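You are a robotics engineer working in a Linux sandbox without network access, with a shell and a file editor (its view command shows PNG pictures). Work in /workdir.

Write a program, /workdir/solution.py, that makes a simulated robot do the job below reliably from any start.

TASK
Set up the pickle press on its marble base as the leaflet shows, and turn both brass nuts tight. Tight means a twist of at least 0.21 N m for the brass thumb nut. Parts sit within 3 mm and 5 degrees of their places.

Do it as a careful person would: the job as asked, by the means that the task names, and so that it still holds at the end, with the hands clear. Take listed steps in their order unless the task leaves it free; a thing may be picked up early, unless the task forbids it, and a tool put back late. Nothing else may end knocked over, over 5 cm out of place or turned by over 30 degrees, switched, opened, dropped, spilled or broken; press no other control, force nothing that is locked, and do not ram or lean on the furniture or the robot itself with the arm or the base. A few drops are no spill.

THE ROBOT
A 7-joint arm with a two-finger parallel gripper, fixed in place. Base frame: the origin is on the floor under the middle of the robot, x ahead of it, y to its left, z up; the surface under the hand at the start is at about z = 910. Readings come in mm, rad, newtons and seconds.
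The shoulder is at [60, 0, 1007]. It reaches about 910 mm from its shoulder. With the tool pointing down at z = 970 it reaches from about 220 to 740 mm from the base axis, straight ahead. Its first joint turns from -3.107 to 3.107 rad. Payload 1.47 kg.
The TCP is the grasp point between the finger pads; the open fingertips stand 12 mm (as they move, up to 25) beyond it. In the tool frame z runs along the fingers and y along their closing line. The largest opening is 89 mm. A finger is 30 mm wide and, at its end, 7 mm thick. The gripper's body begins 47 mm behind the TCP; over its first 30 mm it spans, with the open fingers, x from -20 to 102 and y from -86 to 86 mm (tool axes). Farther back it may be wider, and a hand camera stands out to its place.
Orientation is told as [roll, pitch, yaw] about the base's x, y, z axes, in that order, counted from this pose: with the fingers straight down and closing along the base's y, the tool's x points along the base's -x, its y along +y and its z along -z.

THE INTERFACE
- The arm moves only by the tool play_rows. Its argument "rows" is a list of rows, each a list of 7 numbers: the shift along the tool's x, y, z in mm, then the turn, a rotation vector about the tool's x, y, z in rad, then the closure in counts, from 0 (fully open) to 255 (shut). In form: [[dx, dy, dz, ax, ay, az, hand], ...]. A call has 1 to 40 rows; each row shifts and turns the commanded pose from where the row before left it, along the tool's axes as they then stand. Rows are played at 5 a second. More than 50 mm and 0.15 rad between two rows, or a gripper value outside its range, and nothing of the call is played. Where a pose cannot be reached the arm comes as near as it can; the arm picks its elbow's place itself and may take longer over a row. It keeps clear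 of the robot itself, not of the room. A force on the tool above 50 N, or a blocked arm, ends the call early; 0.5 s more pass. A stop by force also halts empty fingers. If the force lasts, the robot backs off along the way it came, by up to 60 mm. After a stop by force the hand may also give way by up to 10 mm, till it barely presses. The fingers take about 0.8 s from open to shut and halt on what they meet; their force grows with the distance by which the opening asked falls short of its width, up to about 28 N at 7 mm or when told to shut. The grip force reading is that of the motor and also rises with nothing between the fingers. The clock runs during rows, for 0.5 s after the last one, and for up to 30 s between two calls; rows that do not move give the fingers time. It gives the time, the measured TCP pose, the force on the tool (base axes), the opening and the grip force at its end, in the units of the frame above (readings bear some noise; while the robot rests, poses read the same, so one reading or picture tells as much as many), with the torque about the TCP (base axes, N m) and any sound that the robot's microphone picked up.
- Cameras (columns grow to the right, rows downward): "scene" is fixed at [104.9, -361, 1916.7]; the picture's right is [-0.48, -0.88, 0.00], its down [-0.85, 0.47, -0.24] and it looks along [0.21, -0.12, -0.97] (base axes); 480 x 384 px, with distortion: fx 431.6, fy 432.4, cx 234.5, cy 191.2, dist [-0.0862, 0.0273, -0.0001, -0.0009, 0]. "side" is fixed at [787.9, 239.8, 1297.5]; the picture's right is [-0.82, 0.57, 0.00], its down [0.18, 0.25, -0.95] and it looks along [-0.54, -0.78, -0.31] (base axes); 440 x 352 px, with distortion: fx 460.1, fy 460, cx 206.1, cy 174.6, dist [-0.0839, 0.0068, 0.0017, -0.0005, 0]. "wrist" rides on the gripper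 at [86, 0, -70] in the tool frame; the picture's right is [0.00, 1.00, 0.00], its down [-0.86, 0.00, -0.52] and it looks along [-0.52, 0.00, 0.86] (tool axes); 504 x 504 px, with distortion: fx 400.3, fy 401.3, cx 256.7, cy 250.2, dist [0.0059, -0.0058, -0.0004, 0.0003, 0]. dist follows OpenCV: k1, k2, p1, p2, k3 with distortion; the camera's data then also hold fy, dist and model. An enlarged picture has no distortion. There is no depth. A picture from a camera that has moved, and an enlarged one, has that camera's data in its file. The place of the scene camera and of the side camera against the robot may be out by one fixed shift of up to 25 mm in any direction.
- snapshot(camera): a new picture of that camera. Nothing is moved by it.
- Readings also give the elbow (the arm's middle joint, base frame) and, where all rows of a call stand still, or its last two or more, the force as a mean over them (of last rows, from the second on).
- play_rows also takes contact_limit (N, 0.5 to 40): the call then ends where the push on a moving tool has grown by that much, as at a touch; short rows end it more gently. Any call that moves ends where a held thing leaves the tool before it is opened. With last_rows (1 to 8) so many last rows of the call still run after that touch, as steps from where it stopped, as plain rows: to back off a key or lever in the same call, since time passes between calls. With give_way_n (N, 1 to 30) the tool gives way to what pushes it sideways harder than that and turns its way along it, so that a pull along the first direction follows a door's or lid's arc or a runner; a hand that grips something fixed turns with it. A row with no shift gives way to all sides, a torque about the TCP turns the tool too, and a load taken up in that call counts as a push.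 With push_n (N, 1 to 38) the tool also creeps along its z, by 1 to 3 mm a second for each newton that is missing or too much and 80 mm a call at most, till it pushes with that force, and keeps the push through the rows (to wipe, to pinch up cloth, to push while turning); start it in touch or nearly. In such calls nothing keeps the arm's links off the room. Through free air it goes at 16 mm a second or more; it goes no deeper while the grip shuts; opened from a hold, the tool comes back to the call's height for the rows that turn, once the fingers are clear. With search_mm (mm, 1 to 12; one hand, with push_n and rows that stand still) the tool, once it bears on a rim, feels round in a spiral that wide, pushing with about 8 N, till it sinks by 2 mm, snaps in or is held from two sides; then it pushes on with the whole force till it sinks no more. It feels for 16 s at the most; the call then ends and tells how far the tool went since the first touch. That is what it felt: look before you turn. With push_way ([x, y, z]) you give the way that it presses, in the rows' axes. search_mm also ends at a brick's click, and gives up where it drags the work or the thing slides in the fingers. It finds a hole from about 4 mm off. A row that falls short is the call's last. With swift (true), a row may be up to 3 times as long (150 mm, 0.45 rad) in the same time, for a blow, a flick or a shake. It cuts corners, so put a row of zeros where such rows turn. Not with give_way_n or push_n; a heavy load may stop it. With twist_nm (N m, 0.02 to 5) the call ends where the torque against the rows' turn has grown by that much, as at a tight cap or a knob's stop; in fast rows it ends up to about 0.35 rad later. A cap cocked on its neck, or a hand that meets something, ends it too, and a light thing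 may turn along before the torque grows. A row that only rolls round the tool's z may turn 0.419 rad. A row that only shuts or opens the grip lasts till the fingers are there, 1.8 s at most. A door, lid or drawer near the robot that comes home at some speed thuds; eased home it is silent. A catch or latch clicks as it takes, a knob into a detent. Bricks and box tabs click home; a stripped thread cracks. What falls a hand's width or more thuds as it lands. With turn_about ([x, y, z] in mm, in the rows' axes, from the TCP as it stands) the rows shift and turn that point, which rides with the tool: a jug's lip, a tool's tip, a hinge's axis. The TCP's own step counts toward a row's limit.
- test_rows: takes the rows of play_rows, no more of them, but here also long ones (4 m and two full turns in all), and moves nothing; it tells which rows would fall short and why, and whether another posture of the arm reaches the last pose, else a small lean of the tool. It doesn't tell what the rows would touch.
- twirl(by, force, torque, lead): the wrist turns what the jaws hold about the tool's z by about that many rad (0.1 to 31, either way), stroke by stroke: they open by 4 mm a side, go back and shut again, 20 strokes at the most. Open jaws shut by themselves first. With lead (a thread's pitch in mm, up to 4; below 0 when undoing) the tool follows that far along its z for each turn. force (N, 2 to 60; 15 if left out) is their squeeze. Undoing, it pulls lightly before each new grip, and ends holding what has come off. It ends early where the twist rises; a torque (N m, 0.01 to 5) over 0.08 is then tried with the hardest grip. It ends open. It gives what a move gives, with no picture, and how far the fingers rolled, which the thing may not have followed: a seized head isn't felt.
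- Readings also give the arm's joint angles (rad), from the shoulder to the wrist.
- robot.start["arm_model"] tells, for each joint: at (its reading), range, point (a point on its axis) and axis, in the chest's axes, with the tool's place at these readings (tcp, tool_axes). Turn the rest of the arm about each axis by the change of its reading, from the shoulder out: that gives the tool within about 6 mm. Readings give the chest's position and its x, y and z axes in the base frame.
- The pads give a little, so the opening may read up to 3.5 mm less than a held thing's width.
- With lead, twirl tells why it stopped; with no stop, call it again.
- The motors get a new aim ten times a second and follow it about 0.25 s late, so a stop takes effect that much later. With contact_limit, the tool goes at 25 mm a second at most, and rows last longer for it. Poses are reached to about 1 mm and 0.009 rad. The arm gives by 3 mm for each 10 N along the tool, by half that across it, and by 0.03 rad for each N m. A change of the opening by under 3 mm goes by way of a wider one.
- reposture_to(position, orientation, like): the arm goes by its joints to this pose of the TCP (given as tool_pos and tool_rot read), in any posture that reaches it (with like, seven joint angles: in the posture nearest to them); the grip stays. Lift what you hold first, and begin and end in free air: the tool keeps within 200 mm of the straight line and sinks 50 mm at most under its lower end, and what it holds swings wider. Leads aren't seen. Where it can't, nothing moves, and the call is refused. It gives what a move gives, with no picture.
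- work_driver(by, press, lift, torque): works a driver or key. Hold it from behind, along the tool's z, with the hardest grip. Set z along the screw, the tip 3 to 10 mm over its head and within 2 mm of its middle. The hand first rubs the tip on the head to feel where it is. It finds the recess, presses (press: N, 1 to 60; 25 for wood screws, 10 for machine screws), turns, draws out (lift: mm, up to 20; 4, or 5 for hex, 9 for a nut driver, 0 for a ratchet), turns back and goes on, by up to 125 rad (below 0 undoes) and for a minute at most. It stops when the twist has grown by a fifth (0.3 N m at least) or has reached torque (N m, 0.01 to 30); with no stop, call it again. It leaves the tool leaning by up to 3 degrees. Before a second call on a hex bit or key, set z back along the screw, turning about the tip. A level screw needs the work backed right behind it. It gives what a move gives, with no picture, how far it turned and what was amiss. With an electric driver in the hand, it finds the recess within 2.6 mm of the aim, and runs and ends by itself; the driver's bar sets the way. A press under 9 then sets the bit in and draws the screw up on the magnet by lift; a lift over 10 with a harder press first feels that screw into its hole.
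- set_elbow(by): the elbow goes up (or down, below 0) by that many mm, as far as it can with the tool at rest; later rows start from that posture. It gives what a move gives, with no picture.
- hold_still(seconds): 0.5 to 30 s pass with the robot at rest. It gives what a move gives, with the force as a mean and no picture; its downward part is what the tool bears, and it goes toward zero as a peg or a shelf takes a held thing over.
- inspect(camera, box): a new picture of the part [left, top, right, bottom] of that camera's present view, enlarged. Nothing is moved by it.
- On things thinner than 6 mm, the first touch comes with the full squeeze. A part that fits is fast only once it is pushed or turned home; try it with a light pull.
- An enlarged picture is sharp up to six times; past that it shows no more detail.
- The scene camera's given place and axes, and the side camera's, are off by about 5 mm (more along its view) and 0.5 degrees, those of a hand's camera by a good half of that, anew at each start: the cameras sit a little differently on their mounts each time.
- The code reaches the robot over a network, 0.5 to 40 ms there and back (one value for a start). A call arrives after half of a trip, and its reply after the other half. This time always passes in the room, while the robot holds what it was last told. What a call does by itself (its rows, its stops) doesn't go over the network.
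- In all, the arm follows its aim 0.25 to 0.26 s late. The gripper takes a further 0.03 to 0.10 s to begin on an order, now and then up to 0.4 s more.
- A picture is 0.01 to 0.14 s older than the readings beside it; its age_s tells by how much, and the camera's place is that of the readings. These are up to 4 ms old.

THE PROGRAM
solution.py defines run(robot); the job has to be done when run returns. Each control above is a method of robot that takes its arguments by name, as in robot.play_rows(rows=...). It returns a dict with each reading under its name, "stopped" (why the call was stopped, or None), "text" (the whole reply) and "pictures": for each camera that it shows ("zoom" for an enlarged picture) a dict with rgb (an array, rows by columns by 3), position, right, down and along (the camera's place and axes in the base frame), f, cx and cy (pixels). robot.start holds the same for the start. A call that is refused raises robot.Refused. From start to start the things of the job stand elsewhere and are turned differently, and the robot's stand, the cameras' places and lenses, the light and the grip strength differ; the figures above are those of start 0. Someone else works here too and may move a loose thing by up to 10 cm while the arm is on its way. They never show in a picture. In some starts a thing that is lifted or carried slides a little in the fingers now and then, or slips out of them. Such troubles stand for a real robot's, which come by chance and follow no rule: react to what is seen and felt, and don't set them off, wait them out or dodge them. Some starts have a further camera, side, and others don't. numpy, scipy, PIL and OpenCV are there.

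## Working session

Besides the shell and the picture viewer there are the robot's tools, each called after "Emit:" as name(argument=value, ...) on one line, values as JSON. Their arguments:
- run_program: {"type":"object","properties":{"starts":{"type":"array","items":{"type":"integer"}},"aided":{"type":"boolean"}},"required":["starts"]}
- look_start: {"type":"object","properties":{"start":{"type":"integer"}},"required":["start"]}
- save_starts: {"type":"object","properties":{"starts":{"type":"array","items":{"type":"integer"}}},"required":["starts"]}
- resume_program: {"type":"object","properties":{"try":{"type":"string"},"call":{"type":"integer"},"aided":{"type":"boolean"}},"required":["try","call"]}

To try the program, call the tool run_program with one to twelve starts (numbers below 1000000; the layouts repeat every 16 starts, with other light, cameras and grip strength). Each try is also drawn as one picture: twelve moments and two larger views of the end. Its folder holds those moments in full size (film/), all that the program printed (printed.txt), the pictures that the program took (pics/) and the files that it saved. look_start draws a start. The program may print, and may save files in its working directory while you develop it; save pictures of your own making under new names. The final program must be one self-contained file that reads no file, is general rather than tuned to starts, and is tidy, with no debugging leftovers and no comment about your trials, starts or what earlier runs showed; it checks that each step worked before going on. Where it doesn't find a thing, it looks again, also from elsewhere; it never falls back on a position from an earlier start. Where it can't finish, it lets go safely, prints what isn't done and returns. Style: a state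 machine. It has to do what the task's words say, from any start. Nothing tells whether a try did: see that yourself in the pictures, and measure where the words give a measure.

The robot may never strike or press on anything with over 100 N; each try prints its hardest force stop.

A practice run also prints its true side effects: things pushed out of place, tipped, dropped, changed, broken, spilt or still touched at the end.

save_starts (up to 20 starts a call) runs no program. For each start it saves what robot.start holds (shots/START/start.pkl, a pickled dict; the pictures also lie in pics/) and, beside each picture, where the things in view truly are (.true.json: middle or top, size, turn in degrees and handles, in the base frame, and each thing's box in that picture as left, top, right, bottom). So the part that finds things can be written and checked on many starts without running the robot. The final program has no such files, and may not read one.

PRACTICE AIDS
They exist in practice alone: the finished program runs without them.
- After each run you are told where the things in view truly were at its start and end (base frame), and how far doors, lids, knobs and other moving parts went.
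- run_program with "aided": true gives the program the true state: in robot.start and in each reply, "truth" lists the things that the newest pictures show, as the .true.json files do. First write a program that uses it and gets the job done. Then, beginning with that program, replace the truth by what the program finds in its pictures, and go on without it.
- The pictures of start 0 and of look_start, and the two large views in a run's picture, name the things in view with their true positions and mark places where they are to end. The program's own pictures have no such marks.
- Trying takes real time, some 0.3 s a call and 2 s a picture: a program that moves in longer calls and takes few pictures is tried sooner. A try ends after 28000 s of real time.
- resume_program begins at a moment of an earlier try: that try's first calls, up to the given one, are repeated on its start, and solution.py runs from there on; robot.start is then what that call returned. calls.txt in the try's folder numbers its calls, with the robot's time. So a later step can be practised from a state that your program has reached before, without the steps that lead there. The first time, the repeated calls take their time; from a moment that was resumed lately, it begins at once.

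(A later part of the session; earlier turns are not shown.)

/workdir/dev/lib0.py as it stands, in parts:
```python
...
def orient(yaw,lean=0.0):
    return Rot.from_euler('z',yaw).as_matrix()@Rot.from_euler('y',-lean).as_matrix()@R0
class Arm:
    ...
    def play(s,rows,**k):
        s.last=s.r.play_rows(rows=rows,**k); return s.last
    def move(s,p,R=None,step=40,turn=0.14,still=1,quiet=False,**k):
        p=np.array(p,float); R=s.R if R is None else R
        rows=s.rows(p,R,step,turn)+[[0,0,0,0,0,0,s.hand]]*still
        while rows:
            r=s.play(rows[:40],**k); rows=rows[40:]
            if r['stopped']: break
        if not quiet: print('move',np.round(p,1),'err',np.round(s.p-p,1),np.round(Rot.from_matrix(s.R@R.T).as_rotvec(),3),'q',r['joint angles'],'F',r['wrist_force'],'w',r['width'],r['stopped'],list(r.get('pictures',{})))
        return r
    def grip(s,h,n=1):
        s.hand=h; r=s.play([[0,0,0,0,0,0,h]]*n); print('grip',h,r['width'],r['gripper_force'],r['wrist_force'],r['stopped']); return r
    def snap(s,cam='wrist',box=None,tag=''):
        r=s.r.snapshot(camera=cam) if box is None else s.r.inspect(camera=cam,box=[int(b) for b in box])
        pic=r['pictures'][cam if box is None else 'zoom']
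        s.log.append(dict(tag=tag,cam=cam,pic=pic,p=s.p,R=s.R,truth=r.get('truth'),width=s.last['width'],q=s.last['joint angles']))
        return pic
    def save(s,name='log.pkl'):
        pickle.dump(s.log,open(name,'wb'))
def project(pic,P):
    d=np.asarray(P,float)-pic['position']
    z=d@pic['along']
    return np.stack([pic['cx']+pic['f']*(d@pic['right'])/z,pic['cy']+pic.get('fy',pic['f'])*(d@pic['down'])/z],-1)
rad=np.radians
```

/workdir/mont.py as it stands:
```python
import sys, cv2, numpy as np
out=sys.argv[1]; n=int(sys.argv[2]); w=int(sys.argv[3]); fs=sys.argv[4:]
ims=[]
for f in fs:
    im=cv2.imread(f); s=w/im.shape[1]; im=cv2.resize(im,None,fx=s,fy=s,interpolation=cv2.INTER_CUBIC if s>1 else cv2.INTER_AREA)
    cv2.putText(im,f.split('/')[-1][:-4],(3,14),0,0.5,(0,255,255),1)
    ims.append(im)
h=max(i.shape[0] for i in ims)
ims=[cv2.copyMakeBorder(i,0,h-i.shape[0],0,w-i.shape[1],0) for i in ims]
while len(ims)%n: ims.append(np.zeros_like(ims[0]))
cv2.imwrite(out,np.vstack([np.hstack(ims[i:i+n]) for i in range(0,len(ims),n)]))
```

```bash
cd /workdir; cat >> dev/lib0.py <<'E'
def hop(a,p,yaw,lean=0,z=1120,**k):
    p=np.array(p,float)
    y0=getattr(a,'yaw',0.0)
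    if a.p[2]<z-5: a.move([*a.p[:2],z],quiet=True)
    n=int(abs(rad(yaw)-y0)//1.5)+1
    p0=a.p
    for i in range(1,n+1):
        pi=p0+(p-p0)*i/n; pi[2]=max(pi[2],z)
        a.move(pi,orient(y0+(rad(yaw)-y0)*i/n,rad(lean)),quiet=True)
    a.yaw=rad(yaw)
    return a.move(p,orient(rad(yaw),rad(lean)),**k)
def wrist_pic(a):
    R=a.R
    return dict(position=a.p+R@[86,0,-70.],right=R@[0,1.,0],down=R@[-.856,0,-.517],along=R@[-.517,0,.856],f=400.3,cx=256.7,cy=250.2)
def zoom(a,P,mm,tag='',cam='wrist'):
    pic=wrist_pic(a) if cam=='wrist' else a.r.start['pictures'][cam]
    c=project(pic,P); s=max(20,mm*pic['f']/((np.array(P)-pic['position'])@pic['along']))
    W,H=(504,504) if cam=='wrist' else pic['rgb'].shape[1::-1]
    s=min(s,min(W,H)/2-1)
    c=np.clip(c,s,[W-1-s,H-1-s])
    return a.snap(cam,[c[0]-s,c[1]-s,c[0]+s,c[1]+s],tag=tag)
def look(a,T,yaw,lean,d,z=1120):
    R=orient(rad(yaw),rad(lean))
    along=R@np.array([-0.517,0,0.856]); cam=np.array(T)-d*along
    hop(a,cam-R@np.array([86,0,-70.]),yaw,lean,z=z)
E
cat > dev/e4.py <<'E'
def run(robot):
    a=Arm(robot)
    T=[290,-380,910]
    for i,(yaw,lean) in enumerate([(-30,0),(60,0),(150,0),(200,-10),(100,15),(-20,20)]):
        look(a,T,yaw,lean,350); a.snap(tag=f'cal{i}')
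    B=np.array([389,-502,930.]); u=np.array([-1,-1,0])/2**.5
    for yaw,lean,d in [(-45,0,300),(0,0,310),(-100,0,300),(-45,15,340)]:
        if yaw==-100: continue
        look(a,B+[0,0,30],yaw,lean,d); a.snap(tag='base'); zoom(a,B,70,'ring')
        for s in (-1,1): zoom(a,B+s*87*u+[0,0,120],20,'stud')
    for yaw,lean,d in [(-20,0,220),(40,0,260)]:
        look(a,[594,-370,940],yaw,lean,d); zoom(a,[594,-370,940],75,'dish')
        look(a,[472,-330,980],yaw,lean,d); zoom(a,[472,-330,970],65,'basket')
    for yaw,lean,d in [(-45,0,240),(-75,10,260)]:
        look(a,[248,-616,940],yaw,lean,d); a.snap(tag='parts'); zoom(a,[248,-616,942],32,'block'); zoom(a,[312,-672,935],52,'plate'); zoom(a,[226,-549,930],22,'nut')
        look(a,[196,-695,940],yaw,lean,d+50); a.snap(tag='bar'); 
        for s in (-1,1): zoom(a,np.array([196,-695,948])+s*87*np.array([1,-1,0])/2**.5,30,'hole')
    zoom(a,[226,-549,930],30,'side',cam='side'); zoom(a,[594,-370,940],60,'side',cam='side'); zoom(a,B+[0,0,120]-87*u,30,'side',cam='side')
    a.save()
E
cat dev/lib0.py dev/e4.py > solution.py
```

```text
(no output)
```

Emit:
run_program(starts=[3])

```text
start 3: the program ran to its end; ended at 67 s after 83 calls; force stops 0; side effects: none; picture: runs/007_start3/film.png
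truly, at the start (base frame, mm): press base middle [389.0, -502.0, 985.0], turned -135.0 degrees; drip dish middle [594.0, -370.0, 934.0], turned -135.0 degrees; cucumber basket middle [472.0, -330.0, 955.0], turned -135.0 degrees; wooden pressing plate middle [312.0, -672.0, 940.0], turned -135.0 degrees; green pressing block middle [248.0, -616.0, 942.0], turned -135.0 degrees; cross bar middle [196.0, -695.0, 939.0], turned -45.0 degrees; brass thumb nut middle [226.0, -549.0, 930.0], turned -135.0 degrees; brass thumb nut middle [175.0, -584.0, 930.0], turned -1.0 degrees; dish board middle [537.0, -353.0, 916.0], turned -135.0 degrees; pickling cucumber middle [795.0, -68.0, 934.0], turned -177.0 degrees
truly, at the end (base frame, mm): press base middle [389.0, -502.0, 985.0], turned -135.0 degrees; drip dish middle [594.0, -370.0, 934.0], turned -135.0 degrees; cucumber basket middle [472.0, -330.0, 955.0], turned -135.0 degrees; wooden pressing plate middle [312.0, -672.0, 940.0], turned -135.0 degrees; green pressing block middle [248.0, -616.0, 942.0], turned -135.0 degrees; cross bar middle [196.0, -695.0, 939.0], turned -45.0 degrees; brass thumb nut middle [226.0, -549.0, 930.0], turned -135.0 degrees; brass thumb nut middle [175.0, -584.0, 930.0], turned -1.0 degrees; bar board middle [241.0, -650.0, 920.0], turned -135.0 degrees; blender plug middle [-53.0, -562.0, 1060.0], turned 135.0 degrees; blender cord middle [153.0, -765.0, 925.0]; bowl cupboard drawer middle [237.0, -484.0, 786.0], slid to 0.0 (shut 0.0, open 475.0); wine glass middle [410.0, -860.0, 1032.0], turned -135.0 degrees; pickle press leaflet middle [544.0, -615.0, 1055.0], turned -135.0 degrees
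truly, parts that move: bowl cupboard drawer slides from 0 (shut) to 475 (open) mm: 0 at the start, 0 to 0 on the way, 0 at the end; cancel button slides from 0 (shut) to 2 (open) mm: -0 at the start, -0 to -0 on the way, -0 at the end; browning dial turns from 0 (shut) to 250 (open) degrees: 0 at the start, 0 to 0 on the way, 0 at the end; toaster lever slides from 0 (shut) to 48 (open) mm: -0 at the start, -0 to -0 on the way, -0 at the end; blender speed dial turns from 0 (shut) to 120 (open) degrees: 0 at the start, 0 to 0 on the way, 0 at the end
] [-0.004 -0.    -0.002] q [-0.682, 0.115, -0.56, 1.424, 0.059, 1.616, 0.859] F [-0.4, -0.1, -0.4] w 88.8 None []
move [ 372.2 -427.5 1139.6] err [0.3 0.4 0.1] [-0.001  0.003 -0.004] q [-0.649, 0.246, -0.361, 1.251, 0.084, 1.66, -0.466] F [-0.6, -0.5, 0.7] w 88.8 None []
move [ 340.4 -361.7 1152.6] err [-0.   0.4  0.5] [ 0.003  0.003 -0.003] q [-0.651, -0.075, -0.33, 1.604, 0.143, 1.569, -1.323] F [-0.3, 0.3, 0.0] w 88.8 None []
move [ 316.2 -528.8 1107.2] err [ 7.3 57.1 17.3] [ 0.002 -0.004  0.58 ] q [-0.937, 0.789, -0.393, 0.401, 0.213, 2.225, -0.33] F [-0.3, 0.0, 1.1] w 88.8 None []
move [ 132.4 -322.6 1093.3] err [ 0.4 -0.9 -0.1] [0.    0.    0.005] q [-0.974, -0.709, -0.414, 2.311, 0.024, 1.297, 2.159] F [-0.2, -0.7, 0.8] w 88.8 None []
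move [ 340.1 -453.1 1146.8] err [-1.2 -0.9  1. ] [-0.001 -0.005  0.001] q [-0.887, 0.26, -0.173, 1.196, 0.049, 1.688, 2.876] F [0.1, 0.3, -1.0] w 88.8 None []
move [ 314.7 -502.  1155.4] err [ 0.4 -0.6  0.4] [0.004 0.002 0.005] q [-1.026, 0.443, -0.127, 0.901, 0.054, 1.805, 2.009] F [-0.3, 0.1, 0.0] w 88.8 None []
move [ 287.2 -400.2 1150.3] err [ 0.3 -0.1  1. ] [-0.005  0.002 -0.003] q [-0.942, -0.246, -0.124, 1.847, 0.038, 1.285, 2.857] F [0.0, 0.1, 0.1] w 88.8 None []
move [ 567.9 -360.5 1058.3] err [ 1.7 -1.1  1.4] [0.005 0.002 0.003] q [-0.646, 0.607, 0.049, 0.93, -0.026, 1.609, 2.882] F [-0.6, -0.8, -0.7] w 88.8 None []
move [ 445.9 -320.5 1098.3] err [-0.6  0.2 -0.4] [-0.001  0.004  0.002] q [-0.693, 0.089, 0.002, 1.559, -0.003, 1.496, 2.798] F [0.3, 0.2, 0.0] w 88.8 None []
move [ 556.9 -401.1 1092.6] err [-3.6  3.7 -1.7] [0.    0.003 0.004] q [-0.696, 0.841, 0.072, 0.433, -0.056, 1.871, 1.775] F [1.0, 0.5, 0.3] w 88.8 None []
move [ 434.9 -361.1 1132.6] err [ 1.1 -0.6  1.3] [-0.001  0.002 -0.005] q [-0.738, 0.194, -0.031, 1.321, 0.005, 1.627, 1.679] F [-0.9, 1.0, -0.3] w 88.8 None []
move [ 221.1 -589.1 1075.4] err [ 0.2  2.3 -0.2] [-0.001 -0.001 -0.001] q [-1.065, 0.548, -0.401, 1.016, 0.206, 1.611, 2.524] F [-1.0, -1.0, -0.6] w 88.8 None []
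move [ 150.8 -649.8 1118.2] err [56.5 51.5  1.3] [-0.001 -0.001 -0.001] q [-1.262, 0.85, -0.361, 0.333, 0.295, 1.972, 2.539] F [0.1, -0.4, 0.1] w 88.8 None []
move [ 228.8 -544.4 1081.8] err [ 3.1  1.9 -2.3] [-0.    -0.    -0.003] q [-0.52, 0.243, -0.857, 1.555, 0.199, 1.253, 3.061] F [-0.6, -0.7, -0.1] w 88.8 None []
move [ 168.3 -591.6 1119.5] err [0.1 0.3 1.5] [-0.    -0.005 -0.004] q [-0.794, 0.426, -0.855, 1.227, 0.37, 1.454, 2.868] F [0.5, -0.8, 0.0] w 88.8 None []
```

```bash
cd /workdir; R=runs/007_start3; python3 mont.py /tmp/m.png 6 330 $R/pics/*zoom.png; python3 - <<'E'
import pickle
L=pickle.load(open('runs/007_start3/log.pkl','rb'))
print([(i,e['tag']) for i,e in enumerate(L)])
E
```

```text
[(0, 'cal0'), (1, 'cal1'), (2, 'cal2'), (3, 'cal3'), (4, 'cal4'), (5, 'cal5'), (6, 'base'), (7, 'ring'), (8, 'stud'), (9, 'stud'), (10, 'base'), (11, 'ring'), (12, 'stud'), (13, 'stud'), (14, 'base'), (15, 'ring'), (16, 'stud'), (17, 'stud'), (18, 'dish'), (19, 'basket'), (20, 'dish'), (21, 'basket'), (22, 'parts'), (23, 'block'), (24, 'plate'), (25, 'nut'), (26, 'bar'), (27, 'hole'), (28, 'hole'), (29, 'parts'), (30, 'block'), (31, 'plate'), (32, 'nut'), (33, 'bar'), (34, 'hole'), (35, 'hole'), (36, 'side'), (37, 'side'), (38, 'side')]
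```

View /tmp/m.png

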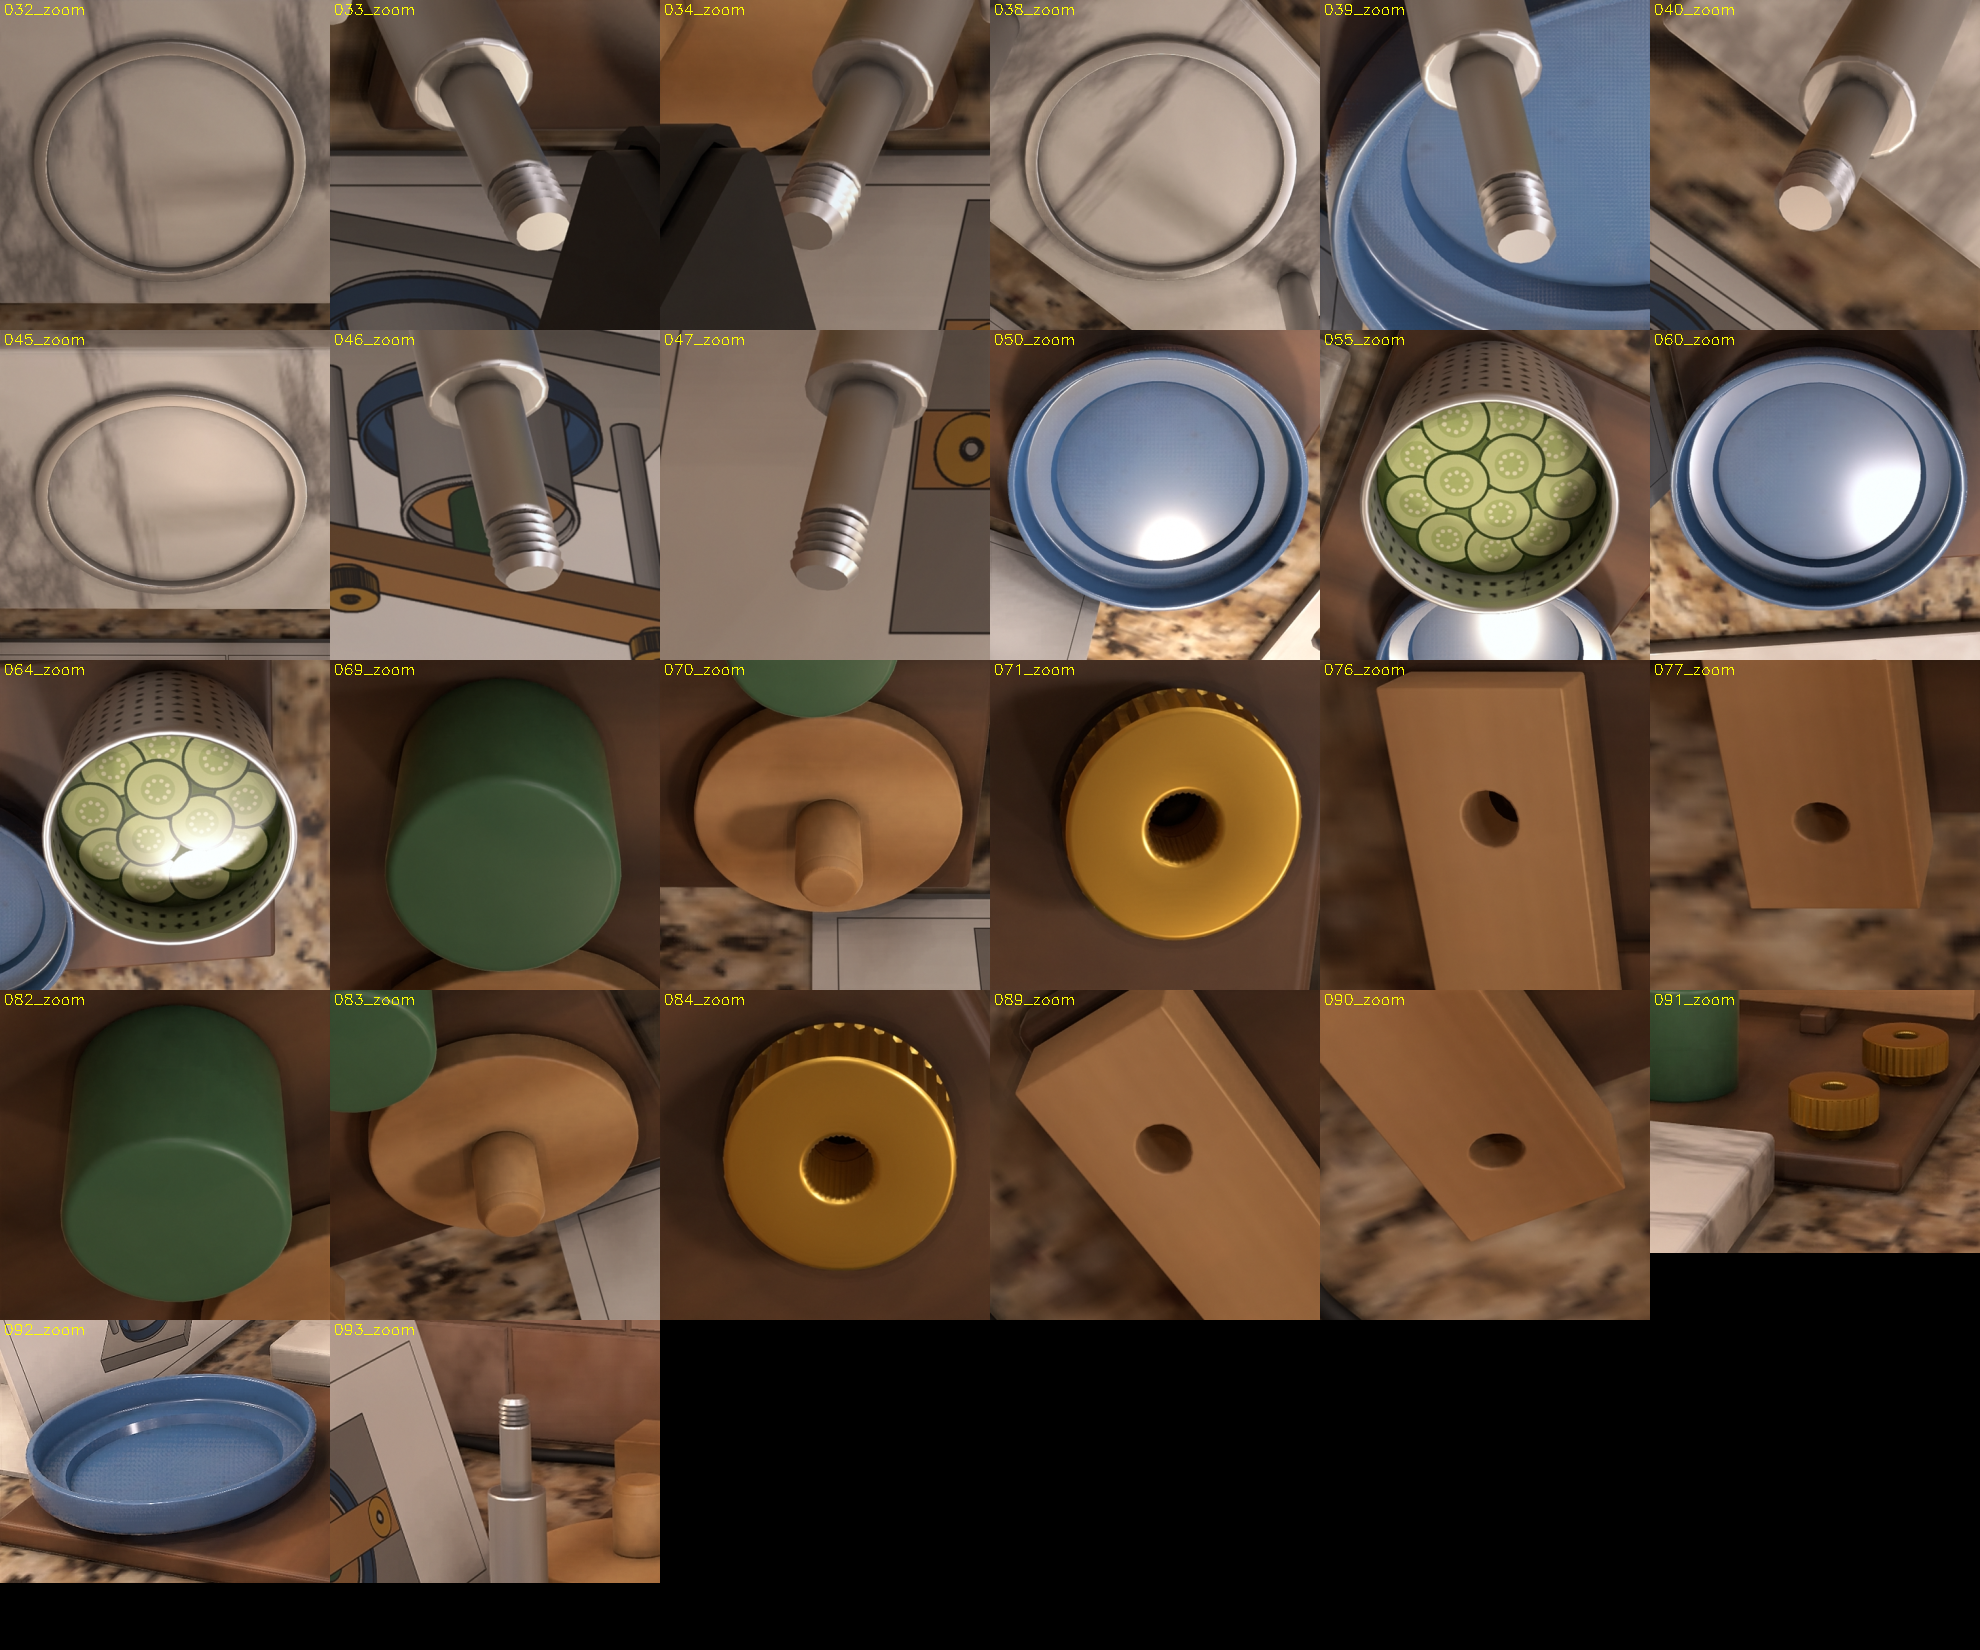

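```bash
cd /workdir; cat > dev/vis0.py <<'E'
import pickle, numpy as np, cv2
from scipy.spatial.transform import Rotation as Rot
from scipy.optimize import least_squares
from scipy import ndimage as ndi
np.set_printoptions(precision=3,suppress=True,linewidth=200)
class V:
    def __init__(s,pic,x=np.zeros(6)):
        s.rgb=pic['rgb']; A=np.stack([pic['right'],pic['down'],pic['along']],1)
        s.C=pic['position']+A@x[:3]; s.A=A@Rot.from_rotvec(x[3:6]).as_matrix()
        s.K=np.array([[pic['f'],0,pic['cx']],[0,pic.get('fy',pic['f']),pic['cy']],[0,0,1]]); s.d=np.array(pic.get('dist',np.zeros(5)),float)
    def project(s,P):
        P=np.asarray(P,float); c=(P-s.C)@s.A; x,y=c[...,0]/c[...,2],c[...,1]/c[...,2]; r=x*x+y*y
        k1,k2,p1,p2,k3=s.d; g=1+r*(k1+r*(k2+r*k3))
        return np.stack([(x*g+2*p1*x*y+p2*(r+2*x*x))*s.K[0,0]+s.K[0,2],(y*g+p1*(r+2*y*y)+2*p2*x*y)*s.K[1,1]+s.K[1,2]],-1)
    def rays(s,uv):
        n=cv2.undistortPoints(np.float64(uv).reshape(-1,1,2),s.K,s.d).reshape(-1,2)
        return np.c_[n,np.ones(len(n))]@s.A.T
    def hit(s,uv,z):
        d=s.rays(uv); return s.C+d*((z-s.C[2])/d[:,2])[:,None]
def calib(pics):
    sift=cv2.SIFT_create(contrastThreshold=0.02); F=[]
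    for p in pics:
        k,d=sift.detectAndCompute(cv2.cvtColor(p['rgb'],cv2.COLOR_RGB2GRAY),None); F.append((np.array([q.pt for q in k])-0.25,d))
    M=[]
    for i in range(len(pics)):
      for j in range(i):
        m=cv2.BFMatcher().knnMatch(F[i][1],F[j][1],k=2)
        ij=np.array([(a.queryIdx,a.trainIdx) for a,b in m if a.distance<0.8*b.distance])
        if len(ij)<10: continue
        ri,rj=F[i][0][ij[:,0]],F[j][0][ij[:,1]]
        a=V(pics[i]).hit(ri,910); b=V(pics[j]).hit(rj,910)
        ok=np.linalg.norm(a-b,axis=1)<20
        if ok.sum()<30: continue
        H,inl=cv2.findHomography(a[ok,:2],b[ok,:2],cv2.RANSAC,1.0); inl=inl.ravel()>0
        M.append((i,j,ri[ok][inl][::3],rj[ok][inl][::3]))
    def res(x):
        v=[V(p,x) for p in pics]
        return np.concatenate([(v[i].hit(a,910)-v[j].hit(b,910))[:,:2].ravel() for i,j,a,b in M])
    s=least_squares(res,np.zeros(6),loss='soft_l1',f_scale=0.5,x_scale=[1,1,1,.003,.003,.003])
    print('calib',s.x[:3],s.x[3:]*1000,np.std(s.fun))
    return s.x
def sample(img,uv):
    return cv2.remap(img,uv[...,0].astype('f4'),uv[...,1].astype('f4'),cv2.INTER_LINEAR,borderMode=cv2.BORDER_REPLICATE)
def circle(c,r,n=120):
    t=np.linspace(0,2*np.pi,n,endpoint=False); return np.array(c)+r*np.stack([np.cos(t),np.sin(t),0*t],1)
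def fit_circle(views,c,r,free=(0,1,2,3),win=(6,4,3,2),vis=None):
    x=np.array([*c,r],float)
    for w in win:
        obs=[]
        for v in views:
            img=cv2.GaussianBlur(np.sqrt(v.rgb.astype('f4')),(0,0),0.8)
            uv=v.project(circle(x[:3],x[3])); t=np.roll(uv,-1,0)-np.roll(uv,1,0); n=np.stack([t[:,1],-t[:,0]],1); n/=np.linalg.norm(n,axis=1)[:,None]
            s=np.arange(-w,w+.01,0.25); pr=sample(img,uv[:,None]+s[None,:,None]*n[:,None]); g=np.linalg.norm(np.gradient(ndi.gaussian_filter1d(pr,2,axis=1),axis=1),axis=2)
            k=g.argmax(1); ok=(k>0)&(k<len(s)-1)&(uv>3).all(1)&(uv<500).all(1)
            obs.append((v,uv+s[k][:,None]*n,n,ok*np.minimum(1,g.max(1)/np.median(g.max(1)))))
        def res(y):
            z=x.copy(); z[list(free)]=y
            return np.concatenate([((v.project(circle(z[:3],z[3]))-e)*n).sum(1)*w for v,e,n,w in obs])
        s=least_squares(res,x[list(free)],loss='cauchy',f_scale=1.0); x[list(free)]=s.x
    return x,np.median(np.abs(s.fun))
def draw(v,circles,scale=2):
    im=cv2.resize(v.rgb[:,:,::-1],None,fx=scale,fy=scale,interpolation=cv2.INTER_CUBIC)
    for c in circles:
        P=circle(c[:3],c[3],60) if np.ndim(c)==1 else c
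        for u in v.project(P):
            cv2.circle(im,tuple(int(k) for k in np.round((u+.5)*scale-.5)),1,(0,0,255),-1)
    return im
E
cat > /tmp/g.py <<'E'
import sys; sys.path.insert(0,'dev')
from vis0 import *
L=pickle.load(open('runs/007_start3/log.pkl','rb'))
x=calib([e['pic'] for e in L[:6]]); x=calib([e['pic'] for e in L[:7]]+[L[10]['pic'],L[14]['pic']])
np.save('/tmp/x3.npy',x)
W=[V(e['pic'],x) for e in L]
def rz(ids,c,rs,zs,sc):
    out=np.zeros((len(zs),len(rs),3),'f4')
    for ch,i in enumerate(ids):
        v=W[i]; img=cv2.GaussianBlur(np.sqrt(v.rgb.astype('f4')),(0,0),1)
        t=np.linspace(0,2*np.pi,90,endpoint=False)
        for k,z in enumerate(zs):
            P=np.stack([c[0]+rs[None]*np.cos(t)[:,None],c[1]+rs[None]*np.sin(t)[:,None],z+0*rs[None]*t[:,None]],-1)
            g=np.linalg.norm(np.gradient(sample(img,v.project(P)),axis=1),axis=2)
            out[k,:,ch]=np.sqrt(g).mean(0)**2
    s=out.sum(2); mx=(s==ndi.maximum_filter(s,(15,5)))
    pk=sorted([(round(float(s[k,j]/s.mean()),2),round(float(rs[j]),1),round(float(zs[k]),1)) for k,j in np.argwhere(mx)],reverse=True)[:12]
    print(ids,pk)
rz([7,11,15],[388.9,-502],np.arange(35,65,.2),np.arange(920,945,.25),1)
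rz([18,20],[594,-370.5],np.arange(35,70,.2),np.arange(920,952,.25),1)
rz([19,21],[472,-330],np.arange(35,52,.2),np.arange(920,995,.25),1)
rz([23,30],[248,-616],np.arange(15,25,.1),np.arange(920,968,.25),1)
rz([24,31],[312,-672],np.arange(4,48,.2),np.arange(918,965,.25),1)
rz([25,32],[226,-549],np.arange(2,18,.1),np.arange(920,942,.25),1)
E
python3 /tmp/g.py
```

```text
calib [-0.896  0.848  1.69 ] [-2.091 -1.457  0.992] 0.32434752292222424
calib [-1.205  0.715  3.284] [-2.424 -0.612 -0.58 ] 0.3518820952325104
[7, 11, 15] [(3.89, 50.0, 937.5), (3.79, 51.4, 938.2), (3.63, 49.2, 935.2), (3.57, 56.6, 937.8), (3.28, 54.6, 928.8), (3.28, 54.4, 933.8), (3.27, 55.4, 932.2), (3.21, 53.4, 930.2), (2.62, 51.4, 933.0), (1.32, 53.6, 941.8), (0.97, 61.8, 922.2), (0.91, 63.2, 920.2)]
[18, 20] [(5.75, 48.6, 933.2), (5.07, 47.2, 928.2), (5.03, 61.6, 947.2), (4.87, 64.2, 944.2), (3.23, 65.8, 942.2), (3.23, 59.8, 935.0), (2.49, 62.0, 927.5), (2.33, 62.8, 930.0), (2.04, 63.8, 934.0), (1.81, 69.0, 938.8), (1.74, 57.8, 920.8), (1.61, 61.2, 937.2)]
[19, 21] [(6.06, 44.0, 989.2), (5.12, 45.4, 989.8), (4.81, 46.4, 988.0), (2.66, 42.4, 982.5), (2.38, 40.8, 977.5), (2.19, 39.4, 974.2), (2.03, 42.0, 976.2), (1.95, 40.4, 971.8), (1.93, 44.4, 966.0), (1.9, 39.8, 994.5), (1.86, 43.4, 974.0), (1.84, 41.6, 967.0)]
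[23, 30] [(4.69, 20.1, 962.2), (4.59, 20.9, 961.5), (4.57, 20.4, 962.0), (4.34, 22.1, 960.5), (2.6, 22.1, 924.0), (2.43, 20.4, 921.2), (2.4, 20.0, 920.8), (2.09, 23.6, 958.0), (1.89, 24.5, 956.8), (1.59, 23.8, 926.5), (1.52, 24.3, 927.2), (1.43, 24.4, 930.0)]
[24, 31] [(9.73, 42.2, 933.0), (9.27, 41.4, 933.5), (4.95, 8.0, 959.5), (3.83, 42.4, 924.2), (3.82, 9.2, 932.8), (3.81, 10.6, 934.0), (3.68, 8.2, 931.8), (3.41, 45.4, 929.8), (3.39, 46.6, 928.8), (3.03, 12.2, 936.0), (2.82, 5.0, 928.2), (2.8, 9.6, 957.0)]
[25, 32] [(6.15, 4.1, 937.8), (4.76, 2.0, 930.8), (4.51, 2.7, 933.5), (3.88, 15.3, 938.0), (3.03, 2.3, 941.8), (2.94, 2.0, 941.2), (2.13, 12.5, 920.5), (2.08, 14.1, 935.8), (2.03, 17.0, 932.5), (1.93, 14.5, 936.2), (1.8, 15.4, 928.8), (1.78, 13.7, 924.0)]
```

```bash
cd /workdir; cat > /tmp/g.py <<'E'
import sys; sys.path.insert(0,'dev')
from vis0 import *
L=pickle.load(open('runs/007_start3/log.pkl','rb'))
x=np.array([-1.15,0.78,2.0,-.0021,-.0008,-.0008])
W=[V(e['pic'],x) for e in L]
ims=[]
def go(name,ids,cs,win=(8,5,3,2)):
    out=[]
    for c in cs:
        y,m=fit_circle([W[i] for i in ids],c[:3],c[3],win=win); print(name,y,round(m,2)); out.append(y)
    ims.append(draw(W[ids[0]],out,1))
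    return out
B=np.array([388.9,-502]);u=np.array([-1,-1])/2**.5
for s,ids in ((-1,[12,8,16]),(1,[13,9,17])):
    t=W[ids[0]]
    for r0 in (88,):
        go('stud',ids,[[*(B+s*r0*u),1060,2.8],[*(B+s*r0*u),1034,7.5]],win=(30,20,12,8,5,3))
go('ring',[7,11,15],[[*B,936,49.5],[*B,936,55]],win=(4,3,2))
go('dish',[18,20],[[594,-370.5,946,61.6],[594,-370.5,944,64.6],[594,-370.5,933,48.6],[594,-370.5,928,47.2],[594,-370.5,934,60]],win=(4,3,2))
go('basket',[19,21],[[472,-330,988,44],[472,-330,987,46.4]],win=(4,3,2))
go('block',[23,30],[[248,-616,962,20.5]])
go('plate',[24,31],[[312,-672,933,42],[312,-672,959,8]])
go('nut',[25,32],[[226,-549,938,15],[226,-549,938,4.5]])
v=np.array([1,-1])/2**.5
go('hole',[27,34],[[*(np.array([196,-695])-88*v),948,4.7]],win=(20,12,8,5,3))
go('hole',[28,35],[[*(np.array([196,-695])+88*v),948,4.7]],win=(20,12,8,5,3))
while len(ims)%4: ims.append(0*ims[0])
cv2.imwrite('/tmp/m.png',np.vstack([np.hstack(ims[i:i+4]) for i in range(0,len(ims),4)]))
E
python3 /tmp/g.py
```

```text
stud [ 450.609 -440.29  1060.697    2.979] 0.52
stud [ 450.573 -439.977 1035.507    7.261] 0.64
stud [ 328.667 -562.767 1059.085    3.936] 0.38
stud [ 328.77  -562.87  1035.075    7.557] 0.58
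ring [ 389.154 -502.379  934.707   49.635] 0.62
ring [ 388.29  -500.918  936.499   54.604] 0.49
dish [ 594.258 -369.773  946.686   62.071] 0.4
dish [ 593.086 -370.968  946.604   63.588] 0.43
dish [ 594.544 -369.858  931.741   49.206] 0.23
dish [ 594.428 -369.826  926.949   47.551] 0.37
dish [ 594.185 -369.848  935.165   59.597] 0.38
basket [ 472.195 -329.592  988.141   44.038] 0.52
basket [ 472.037 -329.521  988.283   46.377] 0.32
block [ 248.8   -615.412  961.784   20.867] 0.32
plate [ 312.913 -672.22   932.704   42.082] 0.24
plate [ 312.856 -672.347  959.256    8.032] 0.2
nut [ 226.527 -548.119  937.679   14.641] 0.48
nut [ 226.154 -548.101  938.592    4.379] 0.39
hole [ 135.417 -633.139  948.57     4.97 ] 0.41
hole [ 257.12  -754.223  948.894    4.895] 0.46
```

View /tmp/m.png

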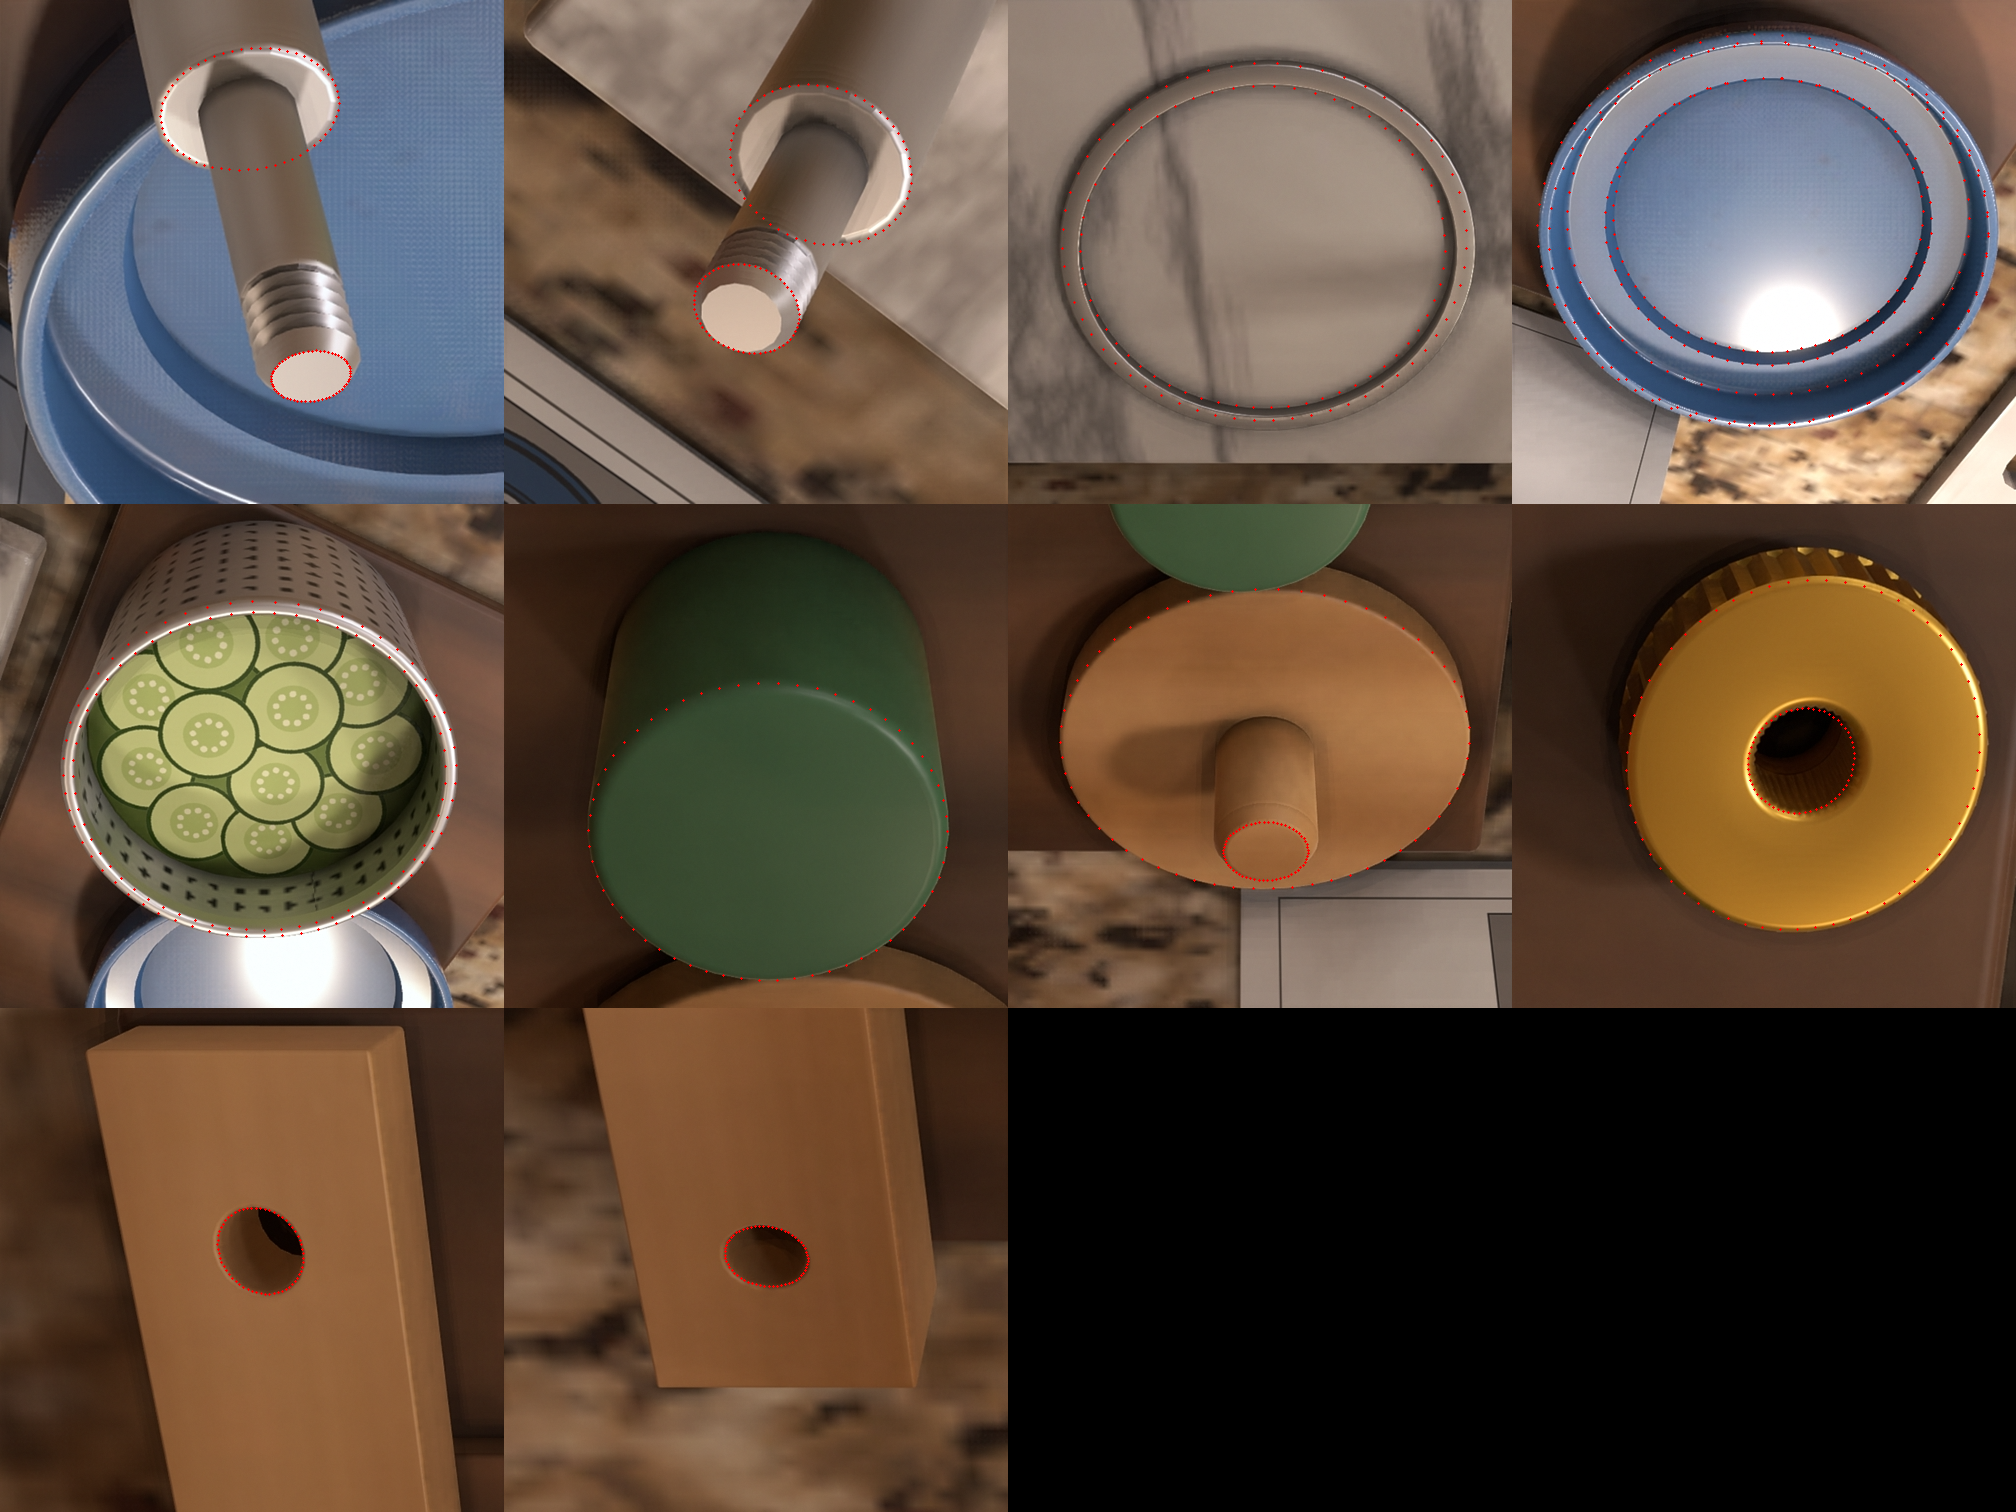

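```bash
cd /workdir; cat >> dev/lib0.py <<'E'
def counts(w): return int(round(255*(1-w/88.9)))
def tip(w): return 12+np.sqrt(55**2-(35.465-(88.9-w)/2)**2)-42.04
def tr(a,names=None):
    r=a.r.snapshot(camera='scene')
    for t in r['truth']:
        if names and any(n in t['name'] for n in names): print('   truth',t['name'],t['centre'],t.get('yaw'),'tilt',t.get('tilt'),t.get('foot_top_z'))
    return r['truth']
def weigh(a,s=1.0):
    r=a.r.hold_still(seconds=s); a.last=r; print('  weigh',r['mean force'],r['wrist_torque'],r['width'],r['gripper_force'],r['tool_pos'],[l for l in r['text'].split('\n') if 'sound' in l]); return r
def down(a,d,limit=3,step=2):
    n=int(np.ceil(d/step)); v=a.R.T@[0,0,-d/n]
    r=a.play([[*map(float,v),0,0,0,a.hand]]*n,contact_limit=limit); print('down',r['tool_pos'],r['wrist_force'],r['wrist_torque'],r['stopped'],r['time_s'],[l for l in r['text'].split('\n') if 'sound' in l]); return r
def Y(yaw): return np.array([-np.sin(rad(yaw)),np.cos(rad(yaw)),0])
def Z(z): return np.array([0,0,z])
E
cat > dev/e5.py <<'E'
def run(robot):
    a=Arm(robot)
    B=np.array([389.3,-501.7,0])
    weigh(a)
    for name,c,rr,top,depth,y1,y2,zt in (('dish',[594,-370,0],62.6,946,10,-20,45,954),('basket',[472,-330,0],44,988,13,0,45,1001)):
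        g=np.array(c)+rr*Y(y1)+Z(top-depth+24.4)
        a.hand=counts(22); hop(a,g+Z(30),y1,z=1090); a.move(g,step=10); zoom(a,g,60,cam='side'); a.grip(255,3); weigh(a); a.snap(tag=name+'g')
        a.move(g+Z(15),step=5); weigh(a); zoom(a,np.array(c)+Z(top),70,cam='side'); a.snap(tag=name+'l'); tr(a,[name])
        g=B+rr*Y(y2)+Z(zt-depth+24.4)
        hop(a,g+Z(25),y2,z=1160); weigh(a); a.snap(tag=name+'h'); tr(a,[name]); zoom(a,B+Z(980),90,cam='side')
        down(a,35); weigh(a); tr(a,[name]); a.snap(tag=name+'d')
        a.grip(counts(18),2); weigh(a); a.move(a.p+Z(40),step=10); tr(a,[name]); a.snap(tag=name+'e'); zoom(a,B+Z(980),90,cam='side')
    a.save()
E
cat dev/lib0.py dev/e5.py > solution.py
```

```text
(no output)
```

Emit:
run_program(starts=[3], aided=true)

```text
start 3: the program ran to its end; ended at 59 s after 60 calls; force stops 0; side effects: none; picture: runs/008_start3/film.png
truly, at the start (base frame, mm): press base middle [389.0, -502.0, 985.0], turned -135.0 degrees; drip dish middle [594.0, -370.0, 934.0], turned -135.0 degrees; cucumber basket middle [472.0, -330.0, 955.0], turned -135.0 degrees; wooden pressing plate middle [312.0, -672.0, 940.0], turned -135.0 degrees; green pressing block middle [248.0, -616.0, 942.0], turned -135.0 degrees; cross bar middle [196.0, -695.0, 939.0], turned -45.0 degrees; brass thumb nut middle [226.0, -549.0, 930.0], turned -135.0 degrees; brass thumb nut middle [175.0, -584.0, 930.0], turned -1.0 degrees; dish board middle [537.0, -353.0, 916.0], turned -135.0 degrees; pickling cucumber middle [795.0, -68.0, 934.0], turned -177.0 degrees
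truly, at the end (base frame, mm): press base middle [389.0, -502.0, 985.0], turned -135.0 degrees; drip dish middle [596.0, -370.0, 934.0], turned -133.0 degrees; cucumber basket middle [389.0, -507.0, 967.0], turned -90.0 degrees; wooden pressing plate middle [312.0, -672.0, 940.0], turned -135.0 degrees; green pressing block middle [248.0, -616.0, 942.0], turned -135.0 degrees; cross bar middle [196.0, -695.0, 939.0], turned -45.0 degrees; brass thumb nut middle [226.0, -549.0, 930.0], turned -135.0 degrees; brass thumb nut middle [175.0, -584.0, 930.0], turned -1.0 degrees; pickle press leaflet middle [544.0, -615.0, 1055.0], turned -135.0 degrees; bar board middle [241.0, -650.0, 920.0], turned -135.0 degrees; dish board middle [537.0, -353.0, 916.0], turned -135.0 degrees; bowl cupboard drawer middle [237.0, -484.0, 786.0], slid to 0.0 (shut 0.0, open 475.0); nearly spent towel roll middle [613.0, -714.0, 932.0], turned -127.0 degrees; blender cord middle [153.0, -765.0, 925.0]; wine glass middle [410.0, -860.0, 1032.0], turned -135.0 degrees; cancel button middle [737.0, -546.0, 987.0], slid to -0.0 (shut 0.0, open 2.0)
truly, parts that move: cancel button slides from 0 (shut) to 2 (open) mm: -0 at the start, -0 to -0 on the way, -0 at the end; browning dial turns from 0 (shut) to 250 (open) degrees: 0 at the start, 0 to 0 on the way, 0 at the end; bowl cupboard drawer slides from 0 (shut) to 475 (open) mm: 0 at the start, 0 to 0 on the way, 0 at the end
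w lies on the row's line, as far along as the tool got 23.9 []
  weigh [-0.19, 0.01, 0.09] [-0.02, 0.02, 0.0] 0.1 22.8 [348.4, -457.9, 962.4] []
   truth drip dish [596.0, -370.0, 934.0] -133.0 tilt 0 [922.0, 946.0]
   truth dish board [537.0, -353.0, 916.0] -135.0 tilt 0 [910.0, 922.0]
grip 203 18.0 0.5 [0.3, 0.1, -0.7] None
  weigh [0.21, -0.01, -0.02] [-0.01, 0.03, 0.01] 18.0 0.6 [348.4, -457.9, 962.4] []
move [ 348.4 -457.9 1002.4] err [ 1.2  1.  -0.6] [0. 0. 0.] q [-0.949, 0.22, -0.068, 1.669, 0.023, 1.253, 1.335] F [0.4, -0.3, 0.0] w 18.0 None []
   truth drip dish [596.0, -370.0, 934.0] -133.0 tilt 0 [922.0, 946.0]
   truth dish board [537.0, -353.0, 916.0] -135.0 tilt 0 [910.0, 922.0]
move [ 472.  -286.  1029.4] err [2.4 0.1 0.7] [ 0.001 -0.004  0.002] q [-0.627, 0.082, 0.023, 1.763, 0.002, 1.295, 2.536] F [-0.2, -0.7, 0.8] w 21.9 None []
move [ 472.  -286.   999.4] err [-0.8  0.5 -0.4] [0. 0. 0.] q [-0.625, 0.082, 0.017, 1.852, 0.002, 1.206, 2.532] F [0.5, 0.6, -0.4] w 21.9 None []
grip 255 5.5 27.5 [-0.1, -0.2, -0.2] None
  weigh [-0.43, -0.09, 0.36] [0.02, 0.0, -0.02] 5.5 27.3 [471.1, -285.5, 999.1] []
move [ 472.  -286.  1014.4] err [-0.3 -1.2 -0.3] [0.004 0.    0.002] q [-0.625, 0.082, 0.014, 1.806, 0.005, 1.253, 2.527] F [-0.8, 0.1, -2.7] w 5.5 None []
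  weigh [0.04, 0.08, -3.0] [0.13, 0.01, -0.03] 5.5 27.7 [471.7, -287.0, 1014.1] []
   truth cucumber basket [472.0, -330.0, 970.0] -135.0 tilt 1 [936.0, 1003.0]
move [ 358.2 -470.6 1037.4] err [-1.9 -6.1  1. ] [-0.001 -0.001  0.002] q [-0.972, 0.29, -0.052, 1.47, 0.016, 1.381, 1.33] F [0.2, 0.2, -2.5] w 5.5 None []
  weigh [-0.02, 0.05, -2.85] [0.11, 0.09, 0.03] 5.5 27.3 [356.3, -476.7, 1038.7] []
   truth cucumber basket [387.0, -507.0, 994.0] -90.0 tilt 1 [960.0, 1028.0]
down [358.6, -476.7, 1012.1] [-0.4, 0.5, -3.5] [0.06, 0.08, 0.02] stopped in row 16: the force on the tool changed by as much as was asked; the commanded pose now lies on the row's line, as far along as the tool got 53.0 []
  weigh [-0.09, -0.03, -3.08] [0.08, 0.1, 0.04] 5.5 27.5 [358.7, -476.7, 1012.4] []
   truth cucumber basket [389.0, -507.0, 968.0] -90.0 tilt 1 [934.0, 1001.0]
grip 203 18.0 0.1 [-0.7, -0.5, 0.5] None
  weigh [-0.16, -0.06, -0.04] [0.0, 0.03, -0.02] 18.0 0.1 [358.7, -476.7, 1012.3] []
move [ 358.7 -476.7 1052.3] err [-1.  -0.3  0.3] [0. 0. 0.] q [-0.962, 0.297, -0.063, 1.419, 0.019, 1.424, 1.33] F [0.0, -0.5, 0.3] w 18.0 None []
   truth cucumber basket [389.0, -507.0, 967.0] -90.0 tilt 0 [934.0, 1000.0]
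```

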